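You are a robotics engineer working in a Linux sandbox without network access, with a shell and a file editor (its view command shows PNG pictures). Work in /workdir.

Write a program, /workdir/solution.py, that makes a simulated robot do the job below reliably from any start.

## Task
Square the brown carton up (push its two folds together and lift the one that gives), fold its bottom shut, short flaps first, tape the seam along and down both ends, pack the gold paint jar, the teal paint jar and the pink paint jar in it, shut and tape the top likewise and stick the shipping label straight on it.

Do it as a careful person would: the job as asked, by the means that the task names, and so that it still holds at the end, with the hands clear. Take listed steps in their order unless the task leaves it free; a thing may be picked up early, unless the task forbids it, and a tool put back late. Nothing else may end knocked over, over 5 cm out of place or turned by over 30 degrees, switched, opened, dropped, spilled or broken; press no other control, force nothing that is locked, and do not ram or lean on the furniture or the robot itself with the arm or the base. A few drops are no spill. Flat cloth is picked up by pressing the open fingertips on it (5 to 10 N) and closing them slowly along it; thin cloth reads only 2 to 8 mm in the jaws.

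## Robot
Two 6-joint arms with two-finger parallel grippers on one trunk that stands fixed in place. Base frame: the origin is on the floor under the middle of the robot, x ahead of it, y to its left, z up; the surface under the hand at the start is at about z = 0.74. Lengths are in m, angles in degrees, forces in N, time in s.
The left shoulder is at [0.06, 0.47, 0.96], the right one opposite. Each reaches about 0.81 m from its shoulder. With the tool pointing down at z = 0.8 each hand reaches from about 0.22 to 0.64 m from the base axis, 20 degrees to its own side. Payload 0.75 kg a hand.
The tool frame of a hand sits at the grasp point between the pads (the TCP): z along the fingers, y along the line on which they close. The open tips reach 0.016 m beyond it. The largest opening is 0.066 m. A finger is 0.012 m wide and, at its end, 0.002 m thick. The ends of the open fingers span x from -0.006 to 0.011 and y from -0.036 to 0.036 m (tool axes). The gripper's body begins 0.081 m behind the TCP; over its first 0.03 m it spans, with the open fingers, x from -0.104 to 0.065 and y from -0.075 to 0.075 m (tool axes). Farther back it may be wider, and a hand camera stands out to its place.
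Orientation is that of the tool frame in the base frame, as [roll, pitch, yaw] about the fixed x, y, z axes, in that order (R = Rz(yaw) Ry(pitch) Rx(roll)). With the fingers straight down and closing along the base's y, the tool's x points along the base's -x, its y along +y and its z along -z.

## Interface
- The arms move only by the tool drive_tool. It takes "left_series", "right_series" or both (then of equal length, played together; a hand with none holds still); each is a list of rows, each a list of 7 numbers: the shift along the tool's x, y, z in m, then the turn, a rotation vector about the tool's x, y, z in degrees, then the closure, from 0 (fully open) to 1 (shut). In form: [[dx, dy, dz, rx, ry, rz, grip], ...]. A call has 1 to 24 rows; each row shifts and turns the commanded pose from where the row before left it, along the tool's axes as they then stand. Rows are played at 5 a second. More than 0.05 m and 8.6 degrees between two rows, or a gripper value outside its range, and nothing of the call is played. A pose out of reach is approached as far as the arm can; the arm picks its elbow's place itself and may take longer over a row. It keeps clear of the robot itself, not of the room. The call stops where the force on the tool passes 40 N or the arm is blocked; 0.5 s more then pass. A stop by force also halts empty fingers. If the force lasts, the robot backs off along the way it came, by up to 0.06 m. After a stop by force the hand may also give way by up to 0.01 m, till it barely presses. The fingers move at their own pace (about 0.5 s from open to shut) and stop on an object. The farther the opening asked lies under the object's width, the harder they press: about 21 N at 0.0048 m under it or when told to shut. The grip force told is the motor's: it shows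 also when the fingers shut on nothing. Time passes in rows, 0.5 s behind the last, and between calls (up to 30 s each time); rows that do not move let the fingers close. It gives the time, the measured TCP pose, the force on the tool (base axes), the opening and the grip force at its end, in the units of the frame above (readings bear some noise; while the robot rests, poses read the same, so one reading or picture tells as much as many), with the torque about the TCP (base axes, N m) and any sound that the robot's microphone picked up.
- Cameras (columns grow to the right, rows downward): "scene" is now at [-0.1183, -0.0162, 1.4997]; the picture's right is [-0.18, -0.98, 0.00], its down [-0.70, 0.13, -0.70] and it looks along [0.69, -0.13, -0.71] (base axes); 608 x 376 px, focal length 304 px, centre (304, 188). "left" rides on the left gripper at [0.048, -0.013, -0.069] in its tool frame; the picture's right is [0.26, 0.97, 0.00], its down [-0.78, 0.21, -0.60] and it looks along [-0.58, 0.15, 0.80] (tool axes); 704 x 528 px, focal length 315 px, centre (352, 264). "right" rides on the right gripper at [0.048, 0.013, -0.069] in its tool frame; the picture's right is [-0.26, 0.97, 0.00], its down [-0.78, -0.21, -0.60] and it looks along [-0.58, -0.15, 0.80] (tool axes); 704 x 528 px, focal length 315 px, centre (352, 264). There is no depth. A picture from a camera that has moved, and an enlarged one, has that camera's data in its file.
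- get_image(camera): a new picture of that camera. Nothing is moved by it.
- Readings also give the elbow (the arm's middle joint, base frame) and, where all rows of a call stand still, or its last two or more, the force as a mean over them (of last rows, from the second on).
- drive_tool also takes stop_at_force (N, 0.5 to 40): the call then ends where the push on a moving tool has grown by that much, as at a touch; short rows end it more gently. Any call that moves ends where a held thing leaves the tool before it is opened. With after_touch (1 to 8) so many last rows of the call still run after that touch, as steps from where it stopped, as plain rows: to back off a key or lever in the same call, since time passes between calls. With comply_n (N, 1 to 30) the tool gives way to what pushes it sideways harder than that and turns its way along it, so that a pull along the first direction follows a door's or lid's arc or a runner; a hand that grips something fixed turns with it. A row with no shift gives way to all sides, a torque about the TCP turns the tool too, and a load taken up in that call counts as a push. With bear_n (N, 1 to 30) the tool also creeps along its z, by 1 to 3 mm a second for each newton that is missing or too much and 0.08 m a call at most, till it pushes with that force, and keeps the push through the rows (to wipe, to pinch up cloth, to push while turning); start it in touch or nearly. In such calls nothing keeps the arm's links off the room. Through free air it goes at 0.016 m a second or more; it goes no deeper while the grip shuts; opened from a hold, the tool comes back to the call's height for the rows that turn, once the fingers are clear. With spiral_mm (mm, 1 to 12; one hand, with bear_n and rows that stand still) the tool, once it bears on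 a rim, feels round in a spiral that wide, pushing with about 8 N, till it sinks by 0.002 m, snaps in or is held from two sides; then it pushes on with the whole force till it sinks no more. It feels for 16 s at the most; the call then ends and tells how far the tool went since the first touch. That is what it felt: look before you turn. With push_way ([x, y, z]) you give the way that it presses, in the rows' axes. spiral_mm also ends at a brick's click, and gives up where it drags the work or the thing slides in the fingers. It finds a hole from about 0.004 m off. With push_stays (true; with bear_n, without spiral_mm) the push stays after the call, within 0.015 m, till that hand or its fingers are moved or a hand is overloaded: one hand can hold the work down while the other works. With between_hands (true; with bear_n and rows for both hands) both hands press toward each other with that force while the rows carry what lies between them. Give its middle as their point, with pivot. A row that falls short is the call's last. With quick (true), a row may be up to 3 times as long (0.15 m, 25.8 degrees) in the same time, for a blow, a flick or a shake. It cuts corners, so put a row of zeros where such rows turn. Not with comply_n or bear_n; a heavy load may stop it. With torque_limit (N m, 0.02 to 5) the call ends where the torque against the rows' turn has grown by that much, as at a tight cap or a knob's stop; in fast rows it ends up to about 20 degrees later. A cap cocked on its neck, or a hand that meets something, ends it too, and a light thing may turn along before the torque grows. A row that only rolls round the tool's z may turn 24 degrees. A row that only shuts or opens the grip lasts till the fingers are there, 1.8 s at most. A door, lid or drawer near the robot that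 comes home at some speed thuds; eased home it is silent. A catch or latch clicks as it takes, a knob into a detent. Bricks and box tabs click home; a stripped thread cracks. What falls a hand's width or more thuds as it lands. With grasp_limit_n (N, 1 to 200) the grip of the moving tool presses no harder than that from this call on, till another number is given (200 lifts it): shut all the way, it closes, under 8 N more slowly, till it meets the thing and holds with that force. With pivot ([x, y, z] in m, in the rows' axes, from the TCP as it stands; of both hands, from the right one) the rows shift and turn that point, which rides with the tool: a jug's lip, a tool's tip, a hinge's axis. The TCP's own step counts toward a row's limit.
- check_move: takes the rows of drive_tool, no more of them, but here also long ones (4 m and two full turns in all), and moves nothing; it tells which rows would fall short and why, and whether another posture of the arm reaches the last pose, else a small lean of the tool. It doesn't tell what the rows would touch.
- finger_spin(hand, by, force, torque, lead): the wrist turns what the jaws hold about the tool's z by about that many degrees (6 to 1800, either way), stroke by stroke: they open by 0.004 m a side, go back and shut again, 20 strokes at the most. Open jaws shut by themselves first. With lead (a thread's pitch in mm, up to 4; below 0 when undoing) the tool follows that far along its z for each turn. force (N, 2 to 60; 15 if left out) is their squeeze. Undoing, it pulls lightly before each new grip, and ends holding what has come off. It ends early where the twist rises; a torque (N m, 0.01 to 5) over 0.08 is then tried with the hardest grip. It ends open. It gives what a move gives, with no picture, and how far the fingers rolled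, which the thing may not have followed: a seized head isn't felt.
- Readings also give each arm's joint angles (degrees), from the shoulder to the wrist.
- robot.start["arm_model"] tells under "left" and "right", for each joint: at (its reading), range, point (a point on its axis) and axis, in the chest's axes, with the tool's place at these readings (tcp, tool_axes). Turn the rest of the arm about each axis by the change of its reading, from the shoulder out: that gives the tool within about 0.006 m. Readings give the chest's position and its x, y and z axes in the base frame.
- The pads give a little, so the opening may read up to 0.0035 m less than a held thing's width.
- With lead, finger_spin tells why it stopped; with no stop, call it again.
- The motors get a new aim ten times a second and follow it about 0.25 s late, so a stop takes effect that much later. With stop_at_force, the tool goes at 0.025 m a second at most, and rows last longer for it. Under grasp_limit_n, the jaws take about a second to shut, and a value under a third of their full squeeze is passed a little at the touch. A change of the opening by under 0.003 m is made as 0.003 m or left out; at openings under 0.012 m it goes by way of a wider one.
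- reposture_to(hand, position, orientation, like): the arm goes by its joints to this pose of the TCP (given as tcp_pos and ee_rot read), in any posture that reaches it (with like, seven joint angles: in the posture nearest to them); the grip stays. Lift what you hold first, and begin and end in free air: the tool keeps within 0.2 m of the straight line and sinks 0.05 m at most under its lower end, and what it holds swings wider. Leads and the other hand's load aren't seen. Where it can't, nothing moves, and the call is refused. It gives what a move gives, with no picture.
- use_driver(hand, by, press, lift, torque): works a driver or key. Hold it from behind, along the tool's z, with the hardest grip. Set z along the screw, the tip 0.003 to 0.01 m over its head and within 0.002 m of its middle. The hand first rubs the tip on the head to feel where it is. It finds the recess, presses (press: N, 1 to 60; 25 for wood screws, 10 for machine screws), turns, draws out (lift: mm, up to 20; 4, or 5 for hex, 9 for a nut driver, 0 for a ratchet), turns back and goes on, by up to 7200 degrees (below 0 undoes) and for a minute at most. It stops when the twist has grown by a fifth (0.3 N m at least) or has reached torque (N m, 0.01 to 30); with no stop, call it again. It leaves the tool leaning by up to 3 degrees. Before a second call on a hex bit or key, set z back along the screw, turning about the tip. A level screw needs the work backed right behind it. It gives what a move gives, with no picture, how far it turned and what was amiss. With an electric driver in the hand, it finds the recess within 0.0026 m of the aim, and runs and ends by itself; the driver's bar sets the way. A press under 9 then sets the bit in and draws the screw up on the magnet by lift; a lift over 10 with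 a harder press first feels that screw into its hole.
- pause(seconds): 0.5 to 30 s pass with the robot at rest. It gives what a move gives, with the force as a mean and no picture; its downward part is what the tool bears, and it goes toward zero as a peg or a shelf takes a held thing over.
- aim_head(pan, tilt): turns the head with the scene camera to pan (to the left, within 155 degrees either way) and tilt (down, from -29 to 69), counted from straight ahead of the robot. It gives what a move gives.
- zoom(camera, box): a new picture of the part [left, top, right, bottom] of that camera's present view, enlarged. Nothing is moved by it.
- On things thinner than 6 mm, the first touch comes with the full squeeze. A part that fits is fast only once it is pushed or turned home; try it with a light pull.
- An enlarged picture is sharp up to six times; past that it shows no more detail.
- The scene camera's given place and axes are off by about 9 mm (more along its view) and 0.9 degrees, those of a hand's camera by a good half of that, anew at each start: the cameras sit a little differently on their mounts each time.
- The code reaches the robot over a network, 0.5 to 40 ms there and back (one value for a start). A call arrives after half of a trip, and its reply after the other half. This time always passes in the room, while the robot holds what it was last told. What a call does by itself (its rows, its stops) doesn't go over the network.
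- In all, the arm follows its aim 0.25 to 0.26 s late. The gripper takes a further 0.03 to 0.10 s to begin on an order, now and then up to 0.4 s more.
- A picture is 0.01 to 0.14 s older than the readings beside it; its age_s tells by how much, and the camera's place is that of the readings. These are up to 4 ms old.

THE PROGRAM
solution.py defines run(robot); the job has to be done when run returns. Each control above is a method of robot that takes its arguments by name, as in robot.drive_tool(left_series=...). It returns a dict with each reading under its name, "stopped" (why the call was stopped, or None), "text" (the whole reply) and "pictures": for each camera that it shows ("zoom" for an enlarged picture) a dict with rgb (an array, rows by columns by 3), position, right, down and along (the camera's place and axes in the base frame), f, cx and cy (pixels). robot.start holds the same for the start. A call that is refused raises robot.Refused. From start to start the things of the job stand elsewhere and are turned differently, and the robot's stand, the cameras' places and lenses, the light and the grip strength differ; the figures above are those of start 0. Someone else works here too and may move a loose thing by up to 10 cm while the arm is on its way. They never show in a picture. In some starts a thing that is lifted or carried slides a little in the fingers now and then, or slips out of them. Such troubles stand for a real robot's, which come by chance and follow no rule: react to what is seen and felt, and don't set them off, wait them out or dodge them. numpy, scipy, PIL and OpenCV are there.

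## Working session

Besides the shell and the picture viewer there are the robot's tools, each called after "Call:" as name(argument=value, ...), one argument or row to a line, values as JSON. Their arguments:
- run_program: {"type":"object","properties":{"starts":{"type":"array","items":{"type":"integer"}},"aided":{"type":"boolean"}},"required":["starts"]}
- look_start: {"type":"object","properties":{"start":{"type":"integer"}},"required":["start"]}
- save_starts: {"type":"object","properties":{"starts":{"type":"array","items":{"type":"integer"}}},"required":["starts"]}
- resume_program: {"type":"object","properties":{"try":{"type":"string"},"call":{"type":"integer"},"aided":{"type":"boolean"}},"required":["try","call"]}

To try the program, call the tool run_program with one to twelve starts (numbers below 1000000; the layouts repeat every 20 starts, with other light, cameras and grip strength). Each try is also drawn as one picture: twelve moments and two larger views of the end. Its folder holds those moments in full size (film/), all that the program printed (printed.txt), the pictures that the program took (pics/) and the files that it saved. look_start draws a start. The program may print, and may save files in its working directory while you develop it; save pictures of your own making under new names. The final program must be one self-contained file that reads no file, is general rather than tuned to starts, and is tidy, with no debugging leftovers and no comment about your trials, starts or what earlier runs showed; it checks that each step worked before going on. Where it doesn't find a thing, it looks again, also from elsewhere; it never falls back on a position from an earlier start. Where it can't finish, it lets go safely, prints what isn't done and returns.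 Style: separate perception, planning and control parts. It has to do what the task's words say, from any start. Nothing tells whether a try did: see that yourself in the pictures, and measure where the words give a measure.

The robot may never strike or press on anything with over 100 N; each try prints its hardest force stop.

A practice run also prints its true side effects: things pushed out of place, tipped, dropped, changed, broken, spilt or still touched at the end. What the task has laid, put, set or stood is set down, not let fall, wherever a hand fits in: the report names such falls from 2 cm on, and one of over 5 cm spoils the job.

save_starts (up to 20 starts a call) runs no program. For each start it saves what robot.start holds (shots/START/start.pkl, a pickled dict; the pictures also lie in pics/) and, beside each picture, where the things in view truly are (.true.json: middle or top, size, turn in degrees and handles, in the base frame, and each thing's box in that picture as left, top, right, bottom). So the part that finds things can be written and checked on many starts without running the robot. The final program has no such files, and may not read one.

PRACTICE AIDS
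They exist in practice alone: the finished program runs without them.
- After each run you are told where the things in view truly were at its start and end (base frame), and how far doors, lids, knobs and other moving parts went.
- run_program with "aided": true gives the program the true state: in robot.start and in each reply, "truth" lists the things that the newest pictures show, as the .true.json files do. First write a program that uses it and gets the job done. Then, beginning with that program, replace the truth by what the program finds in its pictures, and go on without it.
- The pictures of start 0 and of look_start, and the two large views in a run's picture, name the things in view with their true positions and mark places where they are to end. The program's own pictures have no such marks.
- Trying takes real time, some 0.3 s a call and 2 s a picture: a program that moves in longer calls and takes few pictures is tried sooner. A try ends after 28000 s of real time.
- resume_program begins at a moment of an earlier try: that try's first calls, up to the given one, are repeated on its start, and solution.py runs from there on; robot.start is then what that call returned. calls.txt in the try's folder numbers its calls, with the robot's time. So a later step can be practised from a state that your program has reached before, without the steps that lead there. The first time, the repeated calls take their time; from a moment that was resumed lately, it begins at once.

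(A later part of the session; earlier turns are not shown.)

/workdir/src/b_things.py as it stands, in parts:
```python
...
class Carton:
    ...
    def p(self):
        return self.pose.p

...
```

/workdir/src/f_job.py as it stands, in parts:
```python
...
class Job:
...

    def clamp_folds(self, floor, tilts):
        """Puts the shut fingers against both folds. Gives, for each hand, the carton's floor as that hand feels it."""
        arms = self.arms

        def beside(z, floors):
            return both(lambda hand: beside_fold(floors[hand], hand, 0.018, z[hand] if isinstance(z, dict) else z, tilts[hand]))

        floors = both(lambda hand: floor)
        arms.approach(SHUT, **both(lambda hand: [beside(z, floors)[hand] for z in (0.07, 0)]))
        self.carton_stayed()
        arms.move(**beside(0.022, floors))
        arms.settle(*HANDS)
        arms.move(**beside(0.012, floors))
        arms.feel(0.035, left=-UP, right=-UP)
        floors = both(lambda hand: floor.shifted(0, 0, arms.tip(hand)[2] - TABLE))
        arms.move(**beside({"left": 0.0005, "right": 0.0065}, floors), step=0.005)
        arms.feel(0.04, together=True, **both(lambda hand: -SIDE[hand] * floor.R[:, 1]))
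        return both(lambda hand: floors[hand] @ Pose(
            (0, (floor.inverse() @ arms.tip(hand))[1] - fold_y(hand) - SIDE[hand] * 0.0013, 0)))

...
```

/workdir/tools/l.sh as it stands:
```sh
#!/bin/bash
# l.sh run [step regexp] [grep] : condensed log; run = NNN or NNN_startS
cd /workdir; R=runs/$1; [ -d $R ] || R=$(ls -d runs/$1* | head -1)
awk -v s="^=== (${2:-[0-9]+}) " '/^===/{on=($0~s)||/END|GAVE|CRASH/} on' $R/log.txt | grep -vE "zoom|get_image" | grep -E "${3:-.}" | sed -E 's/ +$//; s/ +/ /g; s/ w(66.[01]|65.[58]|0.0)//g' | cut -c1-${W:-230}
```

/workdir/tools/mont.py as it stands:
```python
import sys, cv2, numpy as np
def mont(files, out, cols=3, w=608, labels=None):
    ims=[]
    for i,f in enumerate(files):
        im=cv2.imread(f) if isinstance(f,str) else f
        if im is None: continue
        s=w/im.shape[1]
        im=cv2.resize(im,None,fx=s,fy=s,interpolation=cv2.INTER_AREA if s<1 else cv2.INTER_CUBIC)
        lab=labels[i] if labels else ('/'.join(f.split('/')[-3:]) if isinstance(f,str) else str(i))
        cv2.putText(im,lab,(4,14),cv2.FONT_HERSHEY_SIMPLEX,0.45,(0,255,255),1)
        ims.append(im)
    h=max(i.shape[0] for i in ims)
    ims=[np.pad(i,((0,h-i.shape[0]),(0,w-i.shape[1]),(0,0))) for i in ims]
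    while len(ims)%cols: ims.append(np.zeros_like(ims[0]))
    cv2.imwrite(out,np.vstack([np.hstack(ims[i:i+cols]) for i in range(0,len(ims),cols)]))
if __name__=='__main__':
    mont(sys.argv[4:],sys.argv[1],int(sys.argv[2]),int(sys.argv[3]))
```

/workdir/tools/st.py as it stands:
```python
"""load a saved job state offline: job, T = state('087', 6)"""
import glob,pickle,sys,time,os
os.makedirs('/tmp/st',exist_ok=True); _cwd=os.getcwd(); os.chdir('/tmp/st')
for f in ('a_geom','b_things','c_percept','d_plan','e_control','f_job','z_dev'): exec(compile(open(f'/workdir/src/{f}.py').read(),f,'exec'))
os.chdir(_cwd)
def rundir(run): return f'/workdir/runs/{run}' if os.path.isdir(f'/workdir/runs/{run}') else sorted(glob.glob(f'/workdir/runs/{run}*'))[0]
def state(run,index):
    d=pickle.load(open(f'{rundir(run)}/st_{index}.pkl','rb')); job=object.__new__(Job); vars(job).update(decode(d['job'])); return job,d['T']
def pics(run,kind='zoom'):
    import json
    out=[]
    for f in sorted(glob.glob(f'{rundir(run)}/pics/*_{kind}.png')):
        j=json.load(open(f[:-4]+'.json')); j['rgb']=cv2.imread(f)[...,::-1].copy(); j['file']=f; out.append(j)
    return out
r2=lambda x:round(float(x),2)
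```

```bash
cd /workdir; for s in 20 22 24 26; do echo "#### $s"; W=200 tools/l.sh 099_start$s "[45]" | grep -vE "let_go|slide_flat:15[0-9][0-9] \|l p\[[0-9]+ [0-9]+ 1[0-9]{3}" | sed -E 's/clamp_folds/cf/' | head -64; done
```

```text
#### 20
=== 4 slide the flat carton within reach (after call 56, t=107.3, real 164)
>> saw carton [306 -270] h3.0 roll-90 sk88.0 fl0 ERR [0 2 0] h0.0 sk0.0
>> plan_opening C[376 -220]h-17 -0.01 strain 1.22 (3s)
>> plan_sliding {'left': np.float64(15.75), 'right': np.float64(22.0)} -0.025 strain 0.14 (0s)
#61 cf:1517 |l p[497 355 1156] e[-4 5 1] F[-10 2 -7] |r p[326 -555 1122] e[-1 -1 0] F[3 -1 4] || C[306 -272 746] hrt[3 -90 0] sk88
#62 cf:1517 |l p[270 -65 825] e[-2 -1 0] F[0 -3 4] |r p[299 -477 826] e[5 3 1] F[1 -1 5]
#65 cf:1519 |l p[270 -64 775] e[-3 1 -2] F[-2 4 4] |r p[295 -479 778] e[1 1 1] F[2 -1 4]
#66 cf:1520 |l p[272 -63 774] e[0 1 -3] F[3 -6 -4]
#67 cf:1520 |l p[274 -65 780] e[2 -1 3] F[1 -2 -6]
#68 cf:1521 |l p[275 -67 773] e[3 -3 6] F[-2 4 3] |r p[294 -479 768] e[0 1 1] F[0 -2 4]
#69 cf:1522 |r p[294 -479 764] e[0 1 0] F[-1 -1 5]
#70 cf:1522 |r p[293 -478 760] e[-1 2 0] F[-3 2 5]
#71 cf:1522 |r p[292 -478 756] e[-2 2 0] F[-5 2 6]
#72 cf:1522 |r p[295 -479 753] e[1 1 0] F[-4 1 6]
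#73 cf:1522 |r p[295 -479 753] e[1 1 4] F[-12 2 23]
#74 cf:1524 |l p[274 -66 777] e[2 -2 4] F[2 -5 -6] |r p[296 -480 758] e[2 0 -2] F[6 -1 -9]
#75 cf:1525 |l p[274 -70 778] e[2 -2 6] F[-5 14 3] |r p[293 -476 758] e[-1 1 -2] F[6 -3 -8]
#76 cf:1525 |l p[275 -73 778] e[2 -2 5] F[-5 13 2] |r p[294 -472 758] e[0 1 -1] F[7 -3 -7]
#77 cf:1525 |l p[275 -76 778] e[3 -2 5] F[-6 14 2] |r p[293 -470 758] e[0 0 -1] F[8 -4 -8]
#78 cf:1525 |l p[275 -79 777] e[2 -1 4] F[-6 14 2] |r p[293 -467 758] e[0 -1 -2] F[8 -4 -7] || C[306 -269 746] hrt[3 -90 0] sk88
#79 cf:1525 |l p[276 -83 778] e[3 -1 5] F[-5 14 3] |r p[293 -463 758] e[0 -1 -2] F[7 -4 -8] || C[306 -265 746] hrt[2 -90 0] sk88
#80 cf:1525 |l p[276 -86 777] e[3 0 4] F[-6 14 2] |r p[293 -460 758] e[0 -1 -2] F[6 -2 -6] || C[306 -262 746] hrt[2 -90 0] sk88
#81 cf:1525 |l p[276 -89 777] e[2 -1 5] F[-6 14 2] |r p[293 -456 757] e[0 0 -2] F[7 -3 -8] || C[306 -258 746] hrt[2 -90 0] sk88
#82 cf:1525 |l p[276 -93 779] e[3 -1 6] F[-6 15 2] |r p[293 -452 758] e[1 0 -2] F[8 -3 -7] || C[307 -254 746] hrt[2 -90 0] sk88
#83 cf:1525 |l p[276 -95 778] e[2 0 5] F[-6 16 3] |r p[293 -448 757] e[0 0 -3] F[7 -3 -7] || C[307 -251 746] hrt[2 -90 0] sk88
#84 cf:1525 |l p[276 -99 778] e[2 0 5] F[-5 15 2] |r p[293 -446 757] e[0 -1 -3] F[7 -3 -7] || C[307 -248 746] hrt[2 -90 0] sk88
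#85 cf:1525 |l p[277 -102 778] e[3 0 5] F[-7 15 3] |r p[292 -442 758] e[0 -1 -1] F[8 -3 -8] || C[307 -244 746] hrt[2 -90 0] sk88
#86 cf:1525 |l p[277 -106 778] e[3 0 5] F[-6 16 2] |r p[292 -438 758] e[0 0 -2] F[7 -2 -7] || C[307 -241 746] hrt[1 -90 0] sk88
>> SAYS Trying to slide the flat carton within reach: a hand felt nothing where it should.
>> saw carton [308 -234] h1.1 roll-90 sk88.0 fl0 ERR [1 1 0] h-0.1 sk0.0
>> plan_opening C[343 -194]h-7 0.012 strain 1.45 (2s)
>> plan_sliding {'left': np.float64(22.0), 'right': np.float64(22.0)} 0.0 strain 0.00 (0s)
#95 cf:1517 |l p[395 53 1079] e[0 0 4] F[-10 10 -6] |r p[330 -465 1062] e[2 0 0] F[1 -1 4] || C[307 -235 746] hrt[1 -90 0] sk88
#96 cf:1517 |l p[306 -27 825] e[0 -2 0] F[0 -1 4] |r p[317 -446 823] e[3 -3 -2] F[2 0 4]
#99 cf:1519 |l p[305 -26 777] e[-1 -1 0] F[0 -2 4] |r p[315 -444 776] e[1 -1 -1] F[3 -1 5]
#100 cf:1521 |l p[304 -26 767] e[-1 -1 0] F[0 1 4] |r p[315 -443 768] e[1 0 1] F[1 -1 5]
#101 cf:1522 |l p[304 -26 763] e[-1 -1 0] F[-1 2 3] |r p[314 -443 764] e[0 0 1] F[0 0 6]
#102 cf:1522 |l p[304 -26 761] e[-1 -1 1] F[-1 3 7] |r p[315 -443 760] e[0 0 0] F[-2 -1 5]
#103 cf:1522 |l p[305 -26 761] e[-1 -1 5] F[-7 15 13] |r p[314 -442 756] e[0 0 0] F[-5 0 5]
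#104 cf:1522 |r p[315 -443 754] e[1 0 1] F[-6 1 6]
#105 cf:1522 |r p[315 -443 753] e[1 0 4] F[-16 -3 25]
#106 cf:1524 |l p[305 -26 762] e[-1 -1 0] F[4 -6 -7] |r p[316 -443 758] e[2 0 -2] F[6 0 -9]
#107 cf:1525 |l p[307 -30 764] e[1 -1 2] F[-6 9 4] |r p[313 -440 758] e[-1 0 -2] F[8 -2 -6]
#108 cf:1525 |l p[308 -34 762] e[2 -1 1] F[-6 10 3] |r p[313 -436 758] e[-1 0 -2] F[7 -2 -7]
#109 cf:1525 |l p[306 -37 762] e[0 -1 0] F[-5 11 4] |r p[314 -433 758] e[0 0 -2] F[7 -3 -7]
#110 cf:1525 |l p[307 -39 763] e[1 0 1] F[-6 11 3] |r p[314 -429 758] e[0 0 -2] F[4 -2 -5] || C[307 -232 746] hrt[1 -90 0] sk88
#111 cf:1525 |l p[308 -42 762] e[2 1 0] F[-7 12 4] |r p[314 -426 758] e[0 -1 -2] F[7 -3 -6] || C[307 -230 746] hrt[1 -90 0] sk88
#112 cf:1525 |l p[308 -42 761] e[2 4 0] F[-8 20 6] |r p[315 -426 758] e[1 -4 -2] F[6 -10 0] || C[308 -230 746] hrt[1 -90 0] sk88
#113 slide_flat:1538 |l p[372 -3 762] e[4 5 -1] F[-8 15 5] |r p[322 -384 758] e[0 -3 -2] F[5 -8 -1] || C[343 -189 746] hrt[-7 -90 0] sk88
#114 slide_flat:1539 |l p[372 11 803] e[2 -1 0] F[5 -6 -4] |r p[320 -401 799] e[0 0 -2] F[-2 1 -9]
=== 5 open the carton (after call 118, t=198.4, real 314)
>> saw carton [344 -188] h-6.9 roll-90 sk88.0 fl0 ERR [1 1 0] h0.0 sk0.0
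#121 cf:1517 |l p[412 46 1059] e[1 -3 3] F[-10 7 -4] |r p[339 -410 1050] e[-1 -1 0] F[0 0 4] || C[343 -189 746] hrt[-7 -90 0] sk88
#122 cf:1517 |l p[380 23 825] e[-3 2 2] F[1 -1 3] |r p[337 -399 824] e[4 1 1] F[1 0 5]
#125 cf:1519 |l p[382 23 774] e[-2 2 -1] F[-6 7 4] |r p[336 -400 776] e[3 0 1] F[0 1 5]
#126 cf:1521 |l p[383 20 765] e[-1 -1 0] F[-7 7 5] |r p[338 -400 766] e[4 0 1] F[-4 -1 5]
#127 cf:1522 |l p[384 20 761] e[0 -1 0] F[-7 6 5] |r p[338 -400 763] e[4 0 1] F[-4 -1 6]
#128 cf:1522 |l p[384 19 761] e[0 -2 3] F[-4 6 6] |r p[336 -400 759] e[3 0 1] F[-5 1 6]
#129 cf:1522 |l p[384 19 761] e[0 -2 6] F[-6 9 10] |r p[337 -400 755] e[4 0 0] F[-5 0 5]
#130 cf:1522 |r p[337 -400 751] e[4 0 0] F[-4 2 6]
#131 cf:1522 |r p[337 -400 751] e[4 0 3] F[-8 0 17]
#132 cf:1524 |l p[385 19 761] e[1 -2 0] F[8 -8 -7] |r p[334 -400 755] e[1 0 -2] F[6 -1 -8]
#133 cf:1525 |l p[384 18 762] e[0 0 0] F[-6 6 4] |r p[334 -396 756] e[1 1 -1] F[4 -2 -5]
#134 cf:1525 |l p[383 15 761] e[0 1 -1] F[-7 8 5] |r p[335 -392 756] e[1 1 -2] F[5 -2 -7]
#### 22
=== 4 slide the flat carton within reach (after call 56, t=106.7, real 163)
>> saw carton [374 -249] h-0.4 roll-90 sk88.0 fl0 ERR [-4 1 0] h-0.4 sk0.0
>> plan_opening C[374 -249]h-16 -0.018 strain 1.04 (2s)
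>> plan_sliding {'left': np.float64(25.75), 'right': np.float64(14.5)} -0.04 strain 0.01 (0s)
#61 cf:1517 |l p[526 286 1149] e[-2 0 1] F[-14 4 -8] |r p[357 -539 1110] e[0 0 0] F[1 0 5]
#62 cf:1517 |l p[336 -40 825] e[-1 -1 0] F[1 -3 3] |r p[336 -455 827] e[1 1 1] F[2 0 6] || C[378 -250 746] hrt[0 -90 0] sk88
#65 cf:1519 |l p[335 -39 776] e[-2 0 -1] F[0 1 4] |r p[337 -455 778] e[2 0 0] F[3 -1 5]
#66 cf:1521 |l p[335 -38 765] e[-3 1 -2] F[-4 6 4] |r p[337 -455 768] e[2 1 0] F[3 -1 5]
#67 cf:1522 |l p[334 -38 761] e[-3 1 -2] F[-7 11 4] |r p[337 -455 764] e[2 1 0] F[2 -1 4]
#68 cf:1522 |l p[336 -40 760] e[-2 -1 0] F[-2 4 4] |r p[336 -455 761] e[2 1 0] F[2 -2 5]
#69 cf:1522 |l p[336 -40 759] e[-2 -1 3] F[-8 13 9] |r p[337 -456 757] e[3 0 0] F[4 -1 5]
#70 cf:1522 |r p[337 -455 754] e[2 0 0] F[1 0 8]
#71 cf:1522 |l p[336 -40 759] e[-1 -2 6] F[-10 17 13] |r p[337 -456 753] e[2 0 3] F[-8 -4 22]
#72 cf:1524 |l p[336 -40 759] e[-1 -1 0] F[6 -7 -6] |r p[334 -455 757] e[-1 1 -3] F[5 -1 -8]
#73 cf:1525 |l p[337 -42 759] e[0 0 0] F[-7 12 4] |r p[335 -452 758] e[1 0 -2] F[9 -2 -6]
#74 cf:1525 |l p[338 -45 759] e[1 1 0] F[-8 12 4] |r p[335 -448 758] e[1 0 -2] F[8 -1 -6]
#75 cf:1525 |l p[338 -48 759] e[1 1 0] F[-8 14 5] |r p[335 -445 758] e[1 0 -2] F[8 -1 -6]
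#76 cf:1525 |l p[337 -52 760] e[0 1 0] F[-8 13 4] |r p[336 -442 758] e[1 0 -2] F[8 -2 -6] || C[378 -249 746] hrt[0 -90 0] sk88
#77 cf:1525 |l p[338 -53 759] e[1 3 0] F[-9 20 7] |r p[336 -442 758] e[2 -3 -2] F[8 -8 -6] || C[379 -250 746] hrt[0 -90 0] sk88
#78 cf:1525 |l p[342 -53 759] e[5 7 0] F[-10 24 9] |r p[338 -442 758] e[3 -7 -2] F[8 -13 -5] || C[381 -250 746] hrt[0 -90 0] sk88
#79 slide_flat:1538 |l p[401 -48 761] e[11 9 1] F[-12 23 6] |r p[286 -420 758] e[1 -3 -2] F[3 -10 -4] || C[380 -246 746] hrt[-16 -90 0] sk88
#80 slide_flat:1539 |l p[395 -36 797] e[-1 2 -3] F[0 -1 -6] |r p[281 -436 800] e[2 0 -1] F[-2 2 -9] || C[380 -247 746] hrt[-16 -90 0] sk88
=== 5 open the carton (after call 84, t=148.6, real 226)
>> saw carton [377 -246] h-16.4 roll-90 sk88.0 fl0 ERR [-3 1 0] h-0.4 sk0.0
#87 cf:1517 |l p[467 79 1085] e[0 -1 1] F[-15 10 -6] |r p[320 -466 1066] e[-1 0 0] F[8 -3 5] || C[380 -247 746] hrt[-16 -90 0] sk88
#88 cf:1517 |l p[421 -39 824] e[-1 -1 1] F[3 -2 4] |r p[304 -446 824] e[2 -1 1] F[2 -3 5]
#91 cf:1519 |l p[422 -40 786] e[1 -3 11] F[-15 16 15] |r p[301 -445 775] e[-1 0 0] F[-5 2 5]
#92 cf:1520 |l p[423 -41 785] e[1 -3 10] F[-3 2 23]
#93 cf:1520 |l p[424 -41 786] e[2 -4 11] F[-9 5 27]
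#94 cf:1521 |l p[424 -42 787] e[2 -4 22] F[0 -1 5] |r p[301 -445 769] e[-1 0 4] F[3 -1 -6]
#94 !! stopped in row 3 (left hand): the force on the tool passed its limit at 40 N (the readings are from after the stop); the commanded pose is now the measured one
>> SAYS Trying to open the carton: a hand met something.
>> saw carton [376 -246] h-16.4 roll-90 sk88.0 fl0 ERR [-4 1 0] h-0.4 sk0.0
#103 cf:1517 |l p[395 -10 1042] e[0 2 0] F[-14 14 -6] |r p[303 -445 1042] e[2 0 0] F[8 -5 3] || C[380 -247 746] hrt[-16 -90 0] sk88
#104 cf:1517 |l p[420 -39 823] e[-1 -1 0] F[2 -3 3] |r p[303 -444 825] e[2 0 1] F[3 -1 6]
#107 cf:1519 |l p[421 -40 783] e[0 -3 8] F[-19 19 14] |r p[303 -446 775] e[2 -1 -1] F[-1 0 5]
#108 cf:1520 |l p[421 -41 784] e[0 -3 9] F[-2 1 22]
#109 cf:1520 |l p[421 -41 783] e[0 -3 8] F[-5 1 24]
#110 cf:1521 |l p[422 -42 784] e[2 -4 19] r[0 1 2] F[-2 2 3] |r p[303 -446 765] e[2 -1 0] F[4 -1 -5]
#110 !! stopped in row 3 (left hand): the force on the tool passed its limit at 40 N (the readings are from after the stop); the commanded pose is now the measured one
>> SAYS Trying to open the carton: a hand met something.
=== GAVE UP
#### 24
=== 4 slide the flat carton within reach (after call 56, t=103.2, real 166)
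>> saw carton [344 -214] h12.4 roll-90 sk88.0 fl0 ERR [-1 -1 0] h-0.4 sk0.0
>> plan_opening C[364 -204]h-12 -0.03 strain 0.82 (4s)
>> plan_sliding {'left': np.float64(18.25), 'right': np.float64(19.5)} -0.02 strain 0.00 (0s)
#61 cf:1517 |l p[502 399 1163] e[-2 0 1] F[-10 2 -8] |r p[379 -546 1133] e[1 0 1] F[0 -1 4]
#62 cf:1517 |l p[280 -15 825] e[-2 0 0] F[2 -2 4] |r p[372 -422 827] e[1 0 2] F[2 0 4] || C[344 -213 746] hrt[13 -90 0] sk88
#65 cf:1519 |l p[281 -15 776] e[-1 -1 -1] F[3 -3 4] |r p[371 -422 777] e[0 -1 0] F[1 -1 3]
#66 cf:1521 |l p[280 -14 766] e[-2 0 -1] F[0 -1 3] |r p[371 -422 766] e[0 0 -1] F[-1 -1 4]
#67 cf:1522 |l p[280 -14 762] e[-2 1 -2] F[0 1 4] |r p[370 -421 762] e[-1 0 -1] F[-3 0 4]
#68 cf:1522 |l p[280 -13 757] e[-2 1 -3] F[-2 4 3] |r p[370 -421 759] e[-1 0 -1] F[-3 -1 5]
#69 cf:1522 |l p[280 -14 757] e[-2 1 0] F[-2 6 9] |r p[371 -421 756] e[0 0 0] F[-2 0 4]
#70 cf:1522 |l p[280 -14 757] e[-2 1 4] F[-5 13 12] |r p[371 -421 754] e[0 0 1] F[-10 -2 14]
#71 cf:1522 |r p[371 -421 754] e[0 0 5] F[-18 -3 26]
#72 cf:1524 |l p[280 -14 757] e[-2 1 0] F[1 -3 -5] |r p[370 -421 757] e[-1 0 -4] F[7 0 -9]
#73 cf:1525 |l p[281 -18 757] e[-1 0 0] F[-6 10 3] |r p[370 -418 757] e[-1 0 -3] F[8 -1 -7]
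#74 cf:1525 |l p[283 -22 757] e[-1 0 0] F[-5 13 5] |r p[370 -415 758] e[0 -1 -3] F[10 -2 -8]
#75 cf:1525 |l p[284 -25 757] e[0 0 0] F[-6 12 4] |r p[369 -412 758] e[0 -1 -3] F[10 -1 -6]
#76 cf:1525 |l p[285 -29 757] e[0 0 0] F[-5 11 3] |r p[369 -408 758] e[1 0 -3] F[9 -1 -5]
#77 cf:1525 |l p[285 -31 757] e[-1 1 0] F[-5 12 3] |r p[369 -406 758] e[1 -1 -3] F[9 -1 -6] || C[345 -215 746] hrt[13 -90 0] sk88
#78 cf:1525 |l p[286 -32 757] e[0 3 0] F[-9 22 9] |r p[370 -406 758] e[4 -5 -3] F[10 -7 -7] || C[346 -216 746] hrt[13 -90 0] sk88
#79 cf:1525 |l p[286 -33 757] e[-1 6 0] F[-11 26 12] |r p[370 -407 758] e[4 -9 -3] F[13 -12 -7]
#80 slide_flat:1538 |l p[392 -11 757] e[8 10 -2] F[-10 20 4] |r p[310 -386 758] e[1 -5 -3] F[7 -10 -5] || C[369 -203 746] hrt[-12 -90 0] sk88
#81 slide_flat:1539 |l p[387 0 798] e[0 1 0] F[-1 1 -6] |r p[305 -401 798] e[0 -1 -3] F[-1 1 -9]
=== 5 open the carton (after call 85, t=149.0, real 242)
>> saw carton [369 -205] h-12.0 roll-90 sk88.0 fl0 ERR [0 -2 0] h0.0 sk0.0
#88 cf:1517 |l p[438 69 1070] e[0 2 1] F[-10 7 -4] |r p[313 -422 1060] e[-1 0 0] F[8 -2 3] || C[369 -203 746] hrt[-12 -90 0] sk88
#89 cf:1517 |l p[385 7 821] e[-1 -2 -2] F[3 -3 3] |r p[298 -407 825] e[1 -1 2] F[3 0 5]
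#92 cf:1519 |l p[385 3 789] e[-1 -6 14] F[-12 11 19] |r p[296 -407 776] e[-1 -1 0] F[-6 1 6]
#93 cf:1520 |l p[383 0 785] e[-3 -9 10] F[-7 -4 20]
#94 cf:1520 |l p[383 0 784] e[-2 -9 9] F[-2 -13 22]
#95 cf:1521 |l p[385 -2 784] e[-1 -10 19] F[-12 -4 28] |r p[301 -408 766] e[3 -1 1] F[-6 -1 7]
#96 cf:1522 |r p[301 -408 762] e[3 -1 0] F[-5 0 6]
#97 cf:1522 |r p[301 -407 759] e[3 -1 0] F[-6 0 6]
#98 cf:1522 |r p[300 -407 755] e[3 -1 0] F[-6 0 6]
#99 cf:1522 |r p[300 -407 753] e[3 -1 2] F[-10 -3 16]
#100 cf:1524 |l p[379 4 781] e[-7 -5 -3] F[5 -22 -1] |r p[299 -406 757] e[1 0 -2] F[7 -2 -11]
#101 cf:1525 |l p[387 12 767] e[2 7 -17] F[-2 3 4] |r p[300 -403 758] e[1 0 -1] F[6 -2 -9]
#102 cf:1525 |l p[387 14 764] e[3 12 -19] F[-6 6 4] |r p[299 -400 758] e[0 -1 -2] F[2 -3 -7]
#103 cf:1525 |l p[386 10 763] e[2 12 -21] F[-9 8 4] |r p[299 -396 758] e[0 0 -2] F[1 -2 -6]
#104 cf:1525 |l p[385 7 762] e[2 13 -21] F[-8 9 4] |r p[300 -393 758] e[-1 -1 -2] F[0 -2 -5]
#105 cf:1525 |l p[384 3 763] e[2 12 -21] F[-10 9 4] |r p[301 -390 758] e[0 0 -2] F[-3 -2 -4]
#106 cf:1525 |l p[384 0 762] e[3 12 -21] F[-9 9 4] |r p[303 -387 758] e[1 -1 -1] F[-4 -2 -3]
#107 cf:1525 |l p[383 -4 763] e[2 12 -21] F[-9 9 4] |r p[304 -383 759] e[2 -1 -1] F[-2 -2 -4] || C[370 -199 746] hrt[-13 -90 0] sk88
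#108 cf:1525 |l p[383 -7 763] e[3 12 -21] F[-9 10 3] |r p[306 -380 759] e[2 -1 -1] F[-4 -2 -1] || C[371 -196 746] hrt[-14 -90 0] sk88
#109 cf:1525 |l p[382 -10 763] e[3 12 -21] F[-10 10 5] |r p[307 -377 759] e[3 -2 -1] F[-4 -2 0] || C[372 -193 746] hrt[-14 -90 0] sk88
#110 cf:1525 |l p[383 -13 763] e[4 12 -21] F[-8 11 4] |r p[308 -374 759] e[3 -2 -1] F[-1 -4 -1] || C[373 -190 746] hrt[-14 -90 0] sk88
#111 cf:1525 |l p[382 -16 763] e[4 13 -20] F[-8 10 5] |r p[308 -370 759] e[3 -2 -1] F[-2 -3 0] || C[375 -187 746] hrt[-14 -90 0] sk88
#112 cf:1525 |l p[382 -20 764] e[5 12 -20] F[-8 11 5] |r p[308 -367 758] e[2 -2 -1] F[-6 -3 0] || C[376 -184 746] hrt[-14 -90 0] sk88
>> SAYS Trying to open the carton: a hand felt nothing where it should.
>> saw carton [378 -159] h-15.4 roll-90 sk88.0 fl0 ERR [0 -1 0] h-0.2 sk0.0
#121 cf:1517 |l p[413 42 979] e[0 -1 -2] F[0 1 3] |r p[313 -339 984] e[-2 1 -1] F[0 1 5] || C[378 -158 746] hrt[-15 -90 0] sk88
#122 cf:1517 |l p[406 51 822] e[-1 -2 -1] F[2 -1 3] |r p[297 -354 825] e[2 2 2] F[2 0 3]
#125 cf:1519 |l p[411 48 802] e[4 -5 27] F[-2 -1 2] |r p[292 -355 776] e[-3 0 0] F[2 -2 -7]
#125 !! stopped in row 5 (left hand): the force on the tool passed its limit at 40 N (the readings are from after the stop); the commanded pose is now the measured one
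>> SAYS Trying to open the carton: a hand met something.
=== GAVE UP
#### 26
=== 4 slide the flat carton within reach (after call 54, t=103.3, real 166)
>> saw carton [392 -259] h18.8 roll-90 sk88.0 fl0 ERR [0 3 0] h0.3 sk0.0
>> plan_opening C[379 -240]h-18 -0.015 strain 0.41 (3s)
>> plan_sliding {'left': np.float64(24.5), 'right': np.float64(2.0)} -0.045 strain 0.02 (0s)
#59 cf:1517 |l p[527 439 1187] e[-2 0 3] F[-8 2 -4] |r p[373 -613 1140] e[0 1 -1] F[-1 0 4]
#60 cf:1517 |l p[284 -75 827] e[0 -1 2] F[1 -2 5] |r p[416 -465 826] e[-1 0 0] F[2 1 5]
#63 cf:1519 |l p[284 -75 777] e[0 0 1] F[3 -3 3] |r p[417 -465 779] e[0 0 1] F[3 0 5]
#64 cf:1521 |l p[284 -73 767] e[0 1 0] F[0 2 4] |r p[417 -465 768] e[1 0 0] F[3 0 5]
#65 cf:1522 |l p[283 -73 763] e[-1 1 0] F[-2 5 4] |r p[417 -465 763] e[0 0 -1] F[1 -1 4]
#66 cf:1522 |l p[283 -73 760] e[-1 2 0] F[-2 6 4] |r p[417 -465 760] e[0 0 0] F[2 -1 4]
#67 cf:1522 |l p[282 -74 756] e[-2 1 0] F[-4 8 5] |r p[417 -465 758] e[0 1 0] F[3 0 4]
#68 cf:1522 |l p[283 -75 754] e[-1 -1 2] F[-3 9 7] |r p[417 -465 756] e[0 0 2] F[-6 -1 11]
#69 cf:1522 |l p[283 -76 754] e[-1 -2 5] F[-5 16 10] |r p[417 -465 756] e[0 0 6] F[-11 -1 21]
#70 cf:1524 |l p[283 -76 755] e[-1 -2 0] F[3 -9 -8] |r p[413 -465 759] e[-3 1 -3] F[2 0 -7]
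#71 cf:1525 |l p[284 -78 756] e[-1 0 1] F[-4 12 4] |r p[415 -462 761] e[-1 0 -1] F[9 -1 -6]
#72 cf:1525 |l p[285 -82 756] e[-1 -1 1] F[-4 12 4] |r p[414 -458 761] e[0 1 -2] F[11 -1 -6]
#73 cf:1525 |l p[286 -85 756] e[-1 -1 1] F[-4 12 3] |r p[413 -456 760] e[0 0 -2] F[11 -1 -6]
#74 cf:1525 |l p[287 -87 755] e[-1 1 0] F[-5 14 3] |r p[413 -454 760] e[1 -1 -2] F[8 -2 -6]
#75 cf:1525 |l p[288 -88 755] e[-2 3 0] F[-9 22 7] |r p[414 -454 761] e[3 -5 -2] F[13 -7 -6]
#76 cf:1525 |l p[289 -90 755] e[-2 4 0] F[-11 29 11] |r p[415 -456 763] e[5 -10 1] F[15 -13 -6]
#77 slide_flat:1538 |l p[406 -38 756] e[10 9 0] F[-12 22 8] |r p[277 -405 759] e[-5 -5 -5] F[6 -7 -8] || C[382 -239 747] hrt[-21 -89 -1] sk88
#78 slide_flat:1539 |l p[402 -27 792] e[-1 2 -4] F[0 -1 -7] |r p[277 -421 801] e[2 -1 -2] F[-1 0 -9] || C[382 -239 746] hrt[-21 -90 0] sk88
=== 5 open the carton (after call 82, t=150.7, real 246)
>> saw carton [382 -237] h-20.6 roll-90 sk88.0 fl0 ERR [0 2 0] h0.0 sk0.0
#85 cf:1517 |l p[486 135 1101] e[0 2 3] F[-14 7 -6] |r p[325 -462 1078] e[1 0 0] F[8 -4 4] || C[382 -240 746] hrt[-21 -90 0] sk88
#86 cf:1517 |l p[446 -36 823] e[1 -2 0] F[-13 14 2] |r p[297 -434 825] e[1 -3 1] F[2 -2 4] || C[382 -239 746] hrt[-21 -90 0] sk88
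#89 cf:1519 |l p[442 -42 788] e[-3 -8 13] F[-10 6 10] |r p[297 -432 775] e[2 -2 -1] F[-2 -2 5]
#90 cf:1520 |l p[442 -42 788] e[-3 -8 13] F[2 -10 18]
#91 cf:1520 |l p[441 -42 788] e[-3 -8 13] F[3 -15 20]
#92 cf:1521 |l p[443 -44 788] e[-1 -10 23] F[-18 4 26] |r p[299 -432 766] e[4 -2 0] F[-4 -1 5]
#93 cf:1522 |r p[298 -432 762] e[3 -1 0] F[-5 0 6]
#94 cf:1522 |r p[298 -432 758] e[3 -1 0] F[-6 1 5]
#95 cf:1522 |r p[299 -432 757] e[3 -1 2] F[-8 -1 16]
#96 cf:1524 |l p[436 -38 786] e[-9 -4 -2] F[11 -24 -1] |r p[296 -431 762] e[1 0 -1] F[7 -1 -10]
#97 cf:1525 |l p[438 -39 786] e[-6 -2 -2] F[-14 3 10] |r p[297 -428 762] e[1 0 -1] F[2 -3 -6]
#98 cf:1525 |l p[440 -40 785] e[-3 1 -2] F[-18 7 14] |r p[297 -425 762] e[-1 -1 -1] F[-2 -2 -4]
#99 cf:1525 |l p[440 -41 783] e[-1 2 -4] F[-16 8 13] |r p[300 -422 762] e[1 -1 -1] F[0 -2 -7]
#100 cf:1525 |l p[440 -43 782] e[1 4 -6] F[-15 9 11] |r p[301 -419 762] e[1 -2 -1] F[-4 -1 -5]
#101 cf:1525 |l p[441 -44 780] e[2 6 -8] F[-12 7 9] |r p[305 -416 763] e[3 -2 -1] F[-4 -2 -1] || C[383 -237 746] hrt[-21 -90 0] sk88
#102 cf:1525 |l p[441 -40 767] e[3 13 -21] r[2 1 1] F[-16 14 4] |r p[307 -413 763] e[4 -2 0] F[-4 -1 1] || C[385 -233 746] hrt[-22 -90 0] sk88
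#103 cf:1525 |l p[441 -42 766] e[5 15 -22] r[2 2 1] F[-15 15 3] |r p[308 -410 763] e[5 -2 0] F[-4 -1 1] || C[386 -230 746] hrt[-22 -90 0] sk88
#104 cf:1525 |l p[439 -45 766] e[5 15 -22] r[2 2 1] F[-16 15 4] |r p[309 -406 764] e[4 -2 0] F[-2 -1 0] || C[387 -226 746] hrt[-23 -90 0] sk88
#105 cf:1525 |l p[438 -48 766] e[5 15 -21] r[2 1 1] F[-15 16 4] |r p[308 -403 763] e[2 -2 0] F[-6 1 0] || C[388 -224 746] hrt[-23 -90 0] sk88
#106 cf:1525 |l p[437 -52 767] e[4 15 -21] r[2 2 1] F[-16 16 5] |r p[310 -399 763] e[2 -1 0] F[-5 -2 3] || C[390 -220 746] hrt[-23 -90 0] sk88
#107 cf:1525 |l p[436 -55 767] e[5 15 -20] r[2 1 1] F[-10 10 4] |r p[311 -396 764] e[2 -1 0] F[-6 -2 5] || C[391 -217 746] hrt[-24 -90 0] sk88
#108 cf:1525 |l p[433 -57 767] e[3 16 -21] r[2 2 1] F[-14 16 4] |r p[312 -393 763] e[2 -2 0] F[-6 -1 5] || C[393 -215 746] hrt[-24 -90 0] sk88
>> SAYS Trying to open the carton: a hand felt nothing where it should.
>> saw carton [397 -189] h-25.1 roll-90 sk88.0 fl0 ERR [-1 3 0] h-0.2 sk0.0
#117 cf:1517 |l p[436 40 1016] e[1 1 3] F[-13 11 -4] |r p[306 -367 1015] e[-2 -2 0] F[0 -1 6] || C[398 -192 746] hrt[-25 -90 0] sk88
#118 cf:1517 |l p[476 7 823] e[1 -2 0] F[-16 12 2] |r p[296 -375 823] e[1 1 0] F[3 -1 4]
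#121 cf:1519 |l p[482 4 802] e[6 -5 27] F[-11 10 21] |r p[295 -375 774] e[-1 0 -1] F[-6 -2 6]
#122 cf:1520 |l p[482 4 803] e[6 -5 28] r[-1 -1 2] F[9 -4 39]
#123 cf:1520 |l p[481 3 802] e[6 -5 28] F[2 -3 4]
#123 !! stopped in row 1 (left hand): the force on the tool passed its limit at 46 N (the readings are from after the stop); the commanded pose is now the measured one
>> SAYS Trying to open the carton: a hand met something.
=== GAVE UP
```

```bash
cd /workdir && cat > /tmp/t.py <<'EOF'
exec(open('/workdir/tools/st.py').read())
for r in ('099_start22','099_start24'):
    print([p['file'][-12:] for p in pics(r)])
EOF
python3 /tmp/t.py; grep -nE "^#(88|89|90) " runs/099_start22/log.txt | cut -c1-150; ls runs/099_start22/film runs/099_start24/film | tr '\n' ' '; python3 tools/mont.py v/a.png 2 800 runs/099_start22/film/09* runs/099_start22/film/10* runs/099_start24/film/09* runs/099_start24/film/10* runs/098_start5/pics/214_zoom.png runs/098_start5/pics/195_zoom.png
```

```text
['018_zoom.png', '020_zoom.png', '023_zoom.png', '039_zoom.png', '055_zoom.png', '072_zoom.png', '075_zoom.png', '080_zoom.png', '106_zoom.png', '111_zoom.png', '125_zoom.png', '130_zoom.png']
['018_zoom.png', '020_zoom.png', '023_zoom.png', '039_zoom.png', '055_zoom.png', '071_zoom.png', '074_zoom.png', '079_zoom.png', '106_zoom.png', '111_zoom.png', '143_zoom.png', '148_zoom.png']
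84:#88 clamp_folds:1517 |l p[421 -39 824] e[-1 -1 1] F[3 -2 4] w0.0 |r p[304 -446 824] e[2 -1 1] F[2 -3 5] w0.0  
85:#90 carton_stayed:1418 zoom scene
runs/099_start22/film: 00_0s.png 01_11s.png 02_18s.png 03_32s.png 04_50s.png 05_71s.png 06_92s.png 07_109s.png 08_130s.png 09_155s.png 10_182s.png 11_202s.png  runs/099_start24/film: 00_0s.png 01_11s.png 02_18s.png 03_31s.png 04_49s.png 05_73s.png 06_94s.png 07_115s.png 08_139s.png 09_164s.png 10_198s.png 11_217s.png 
```

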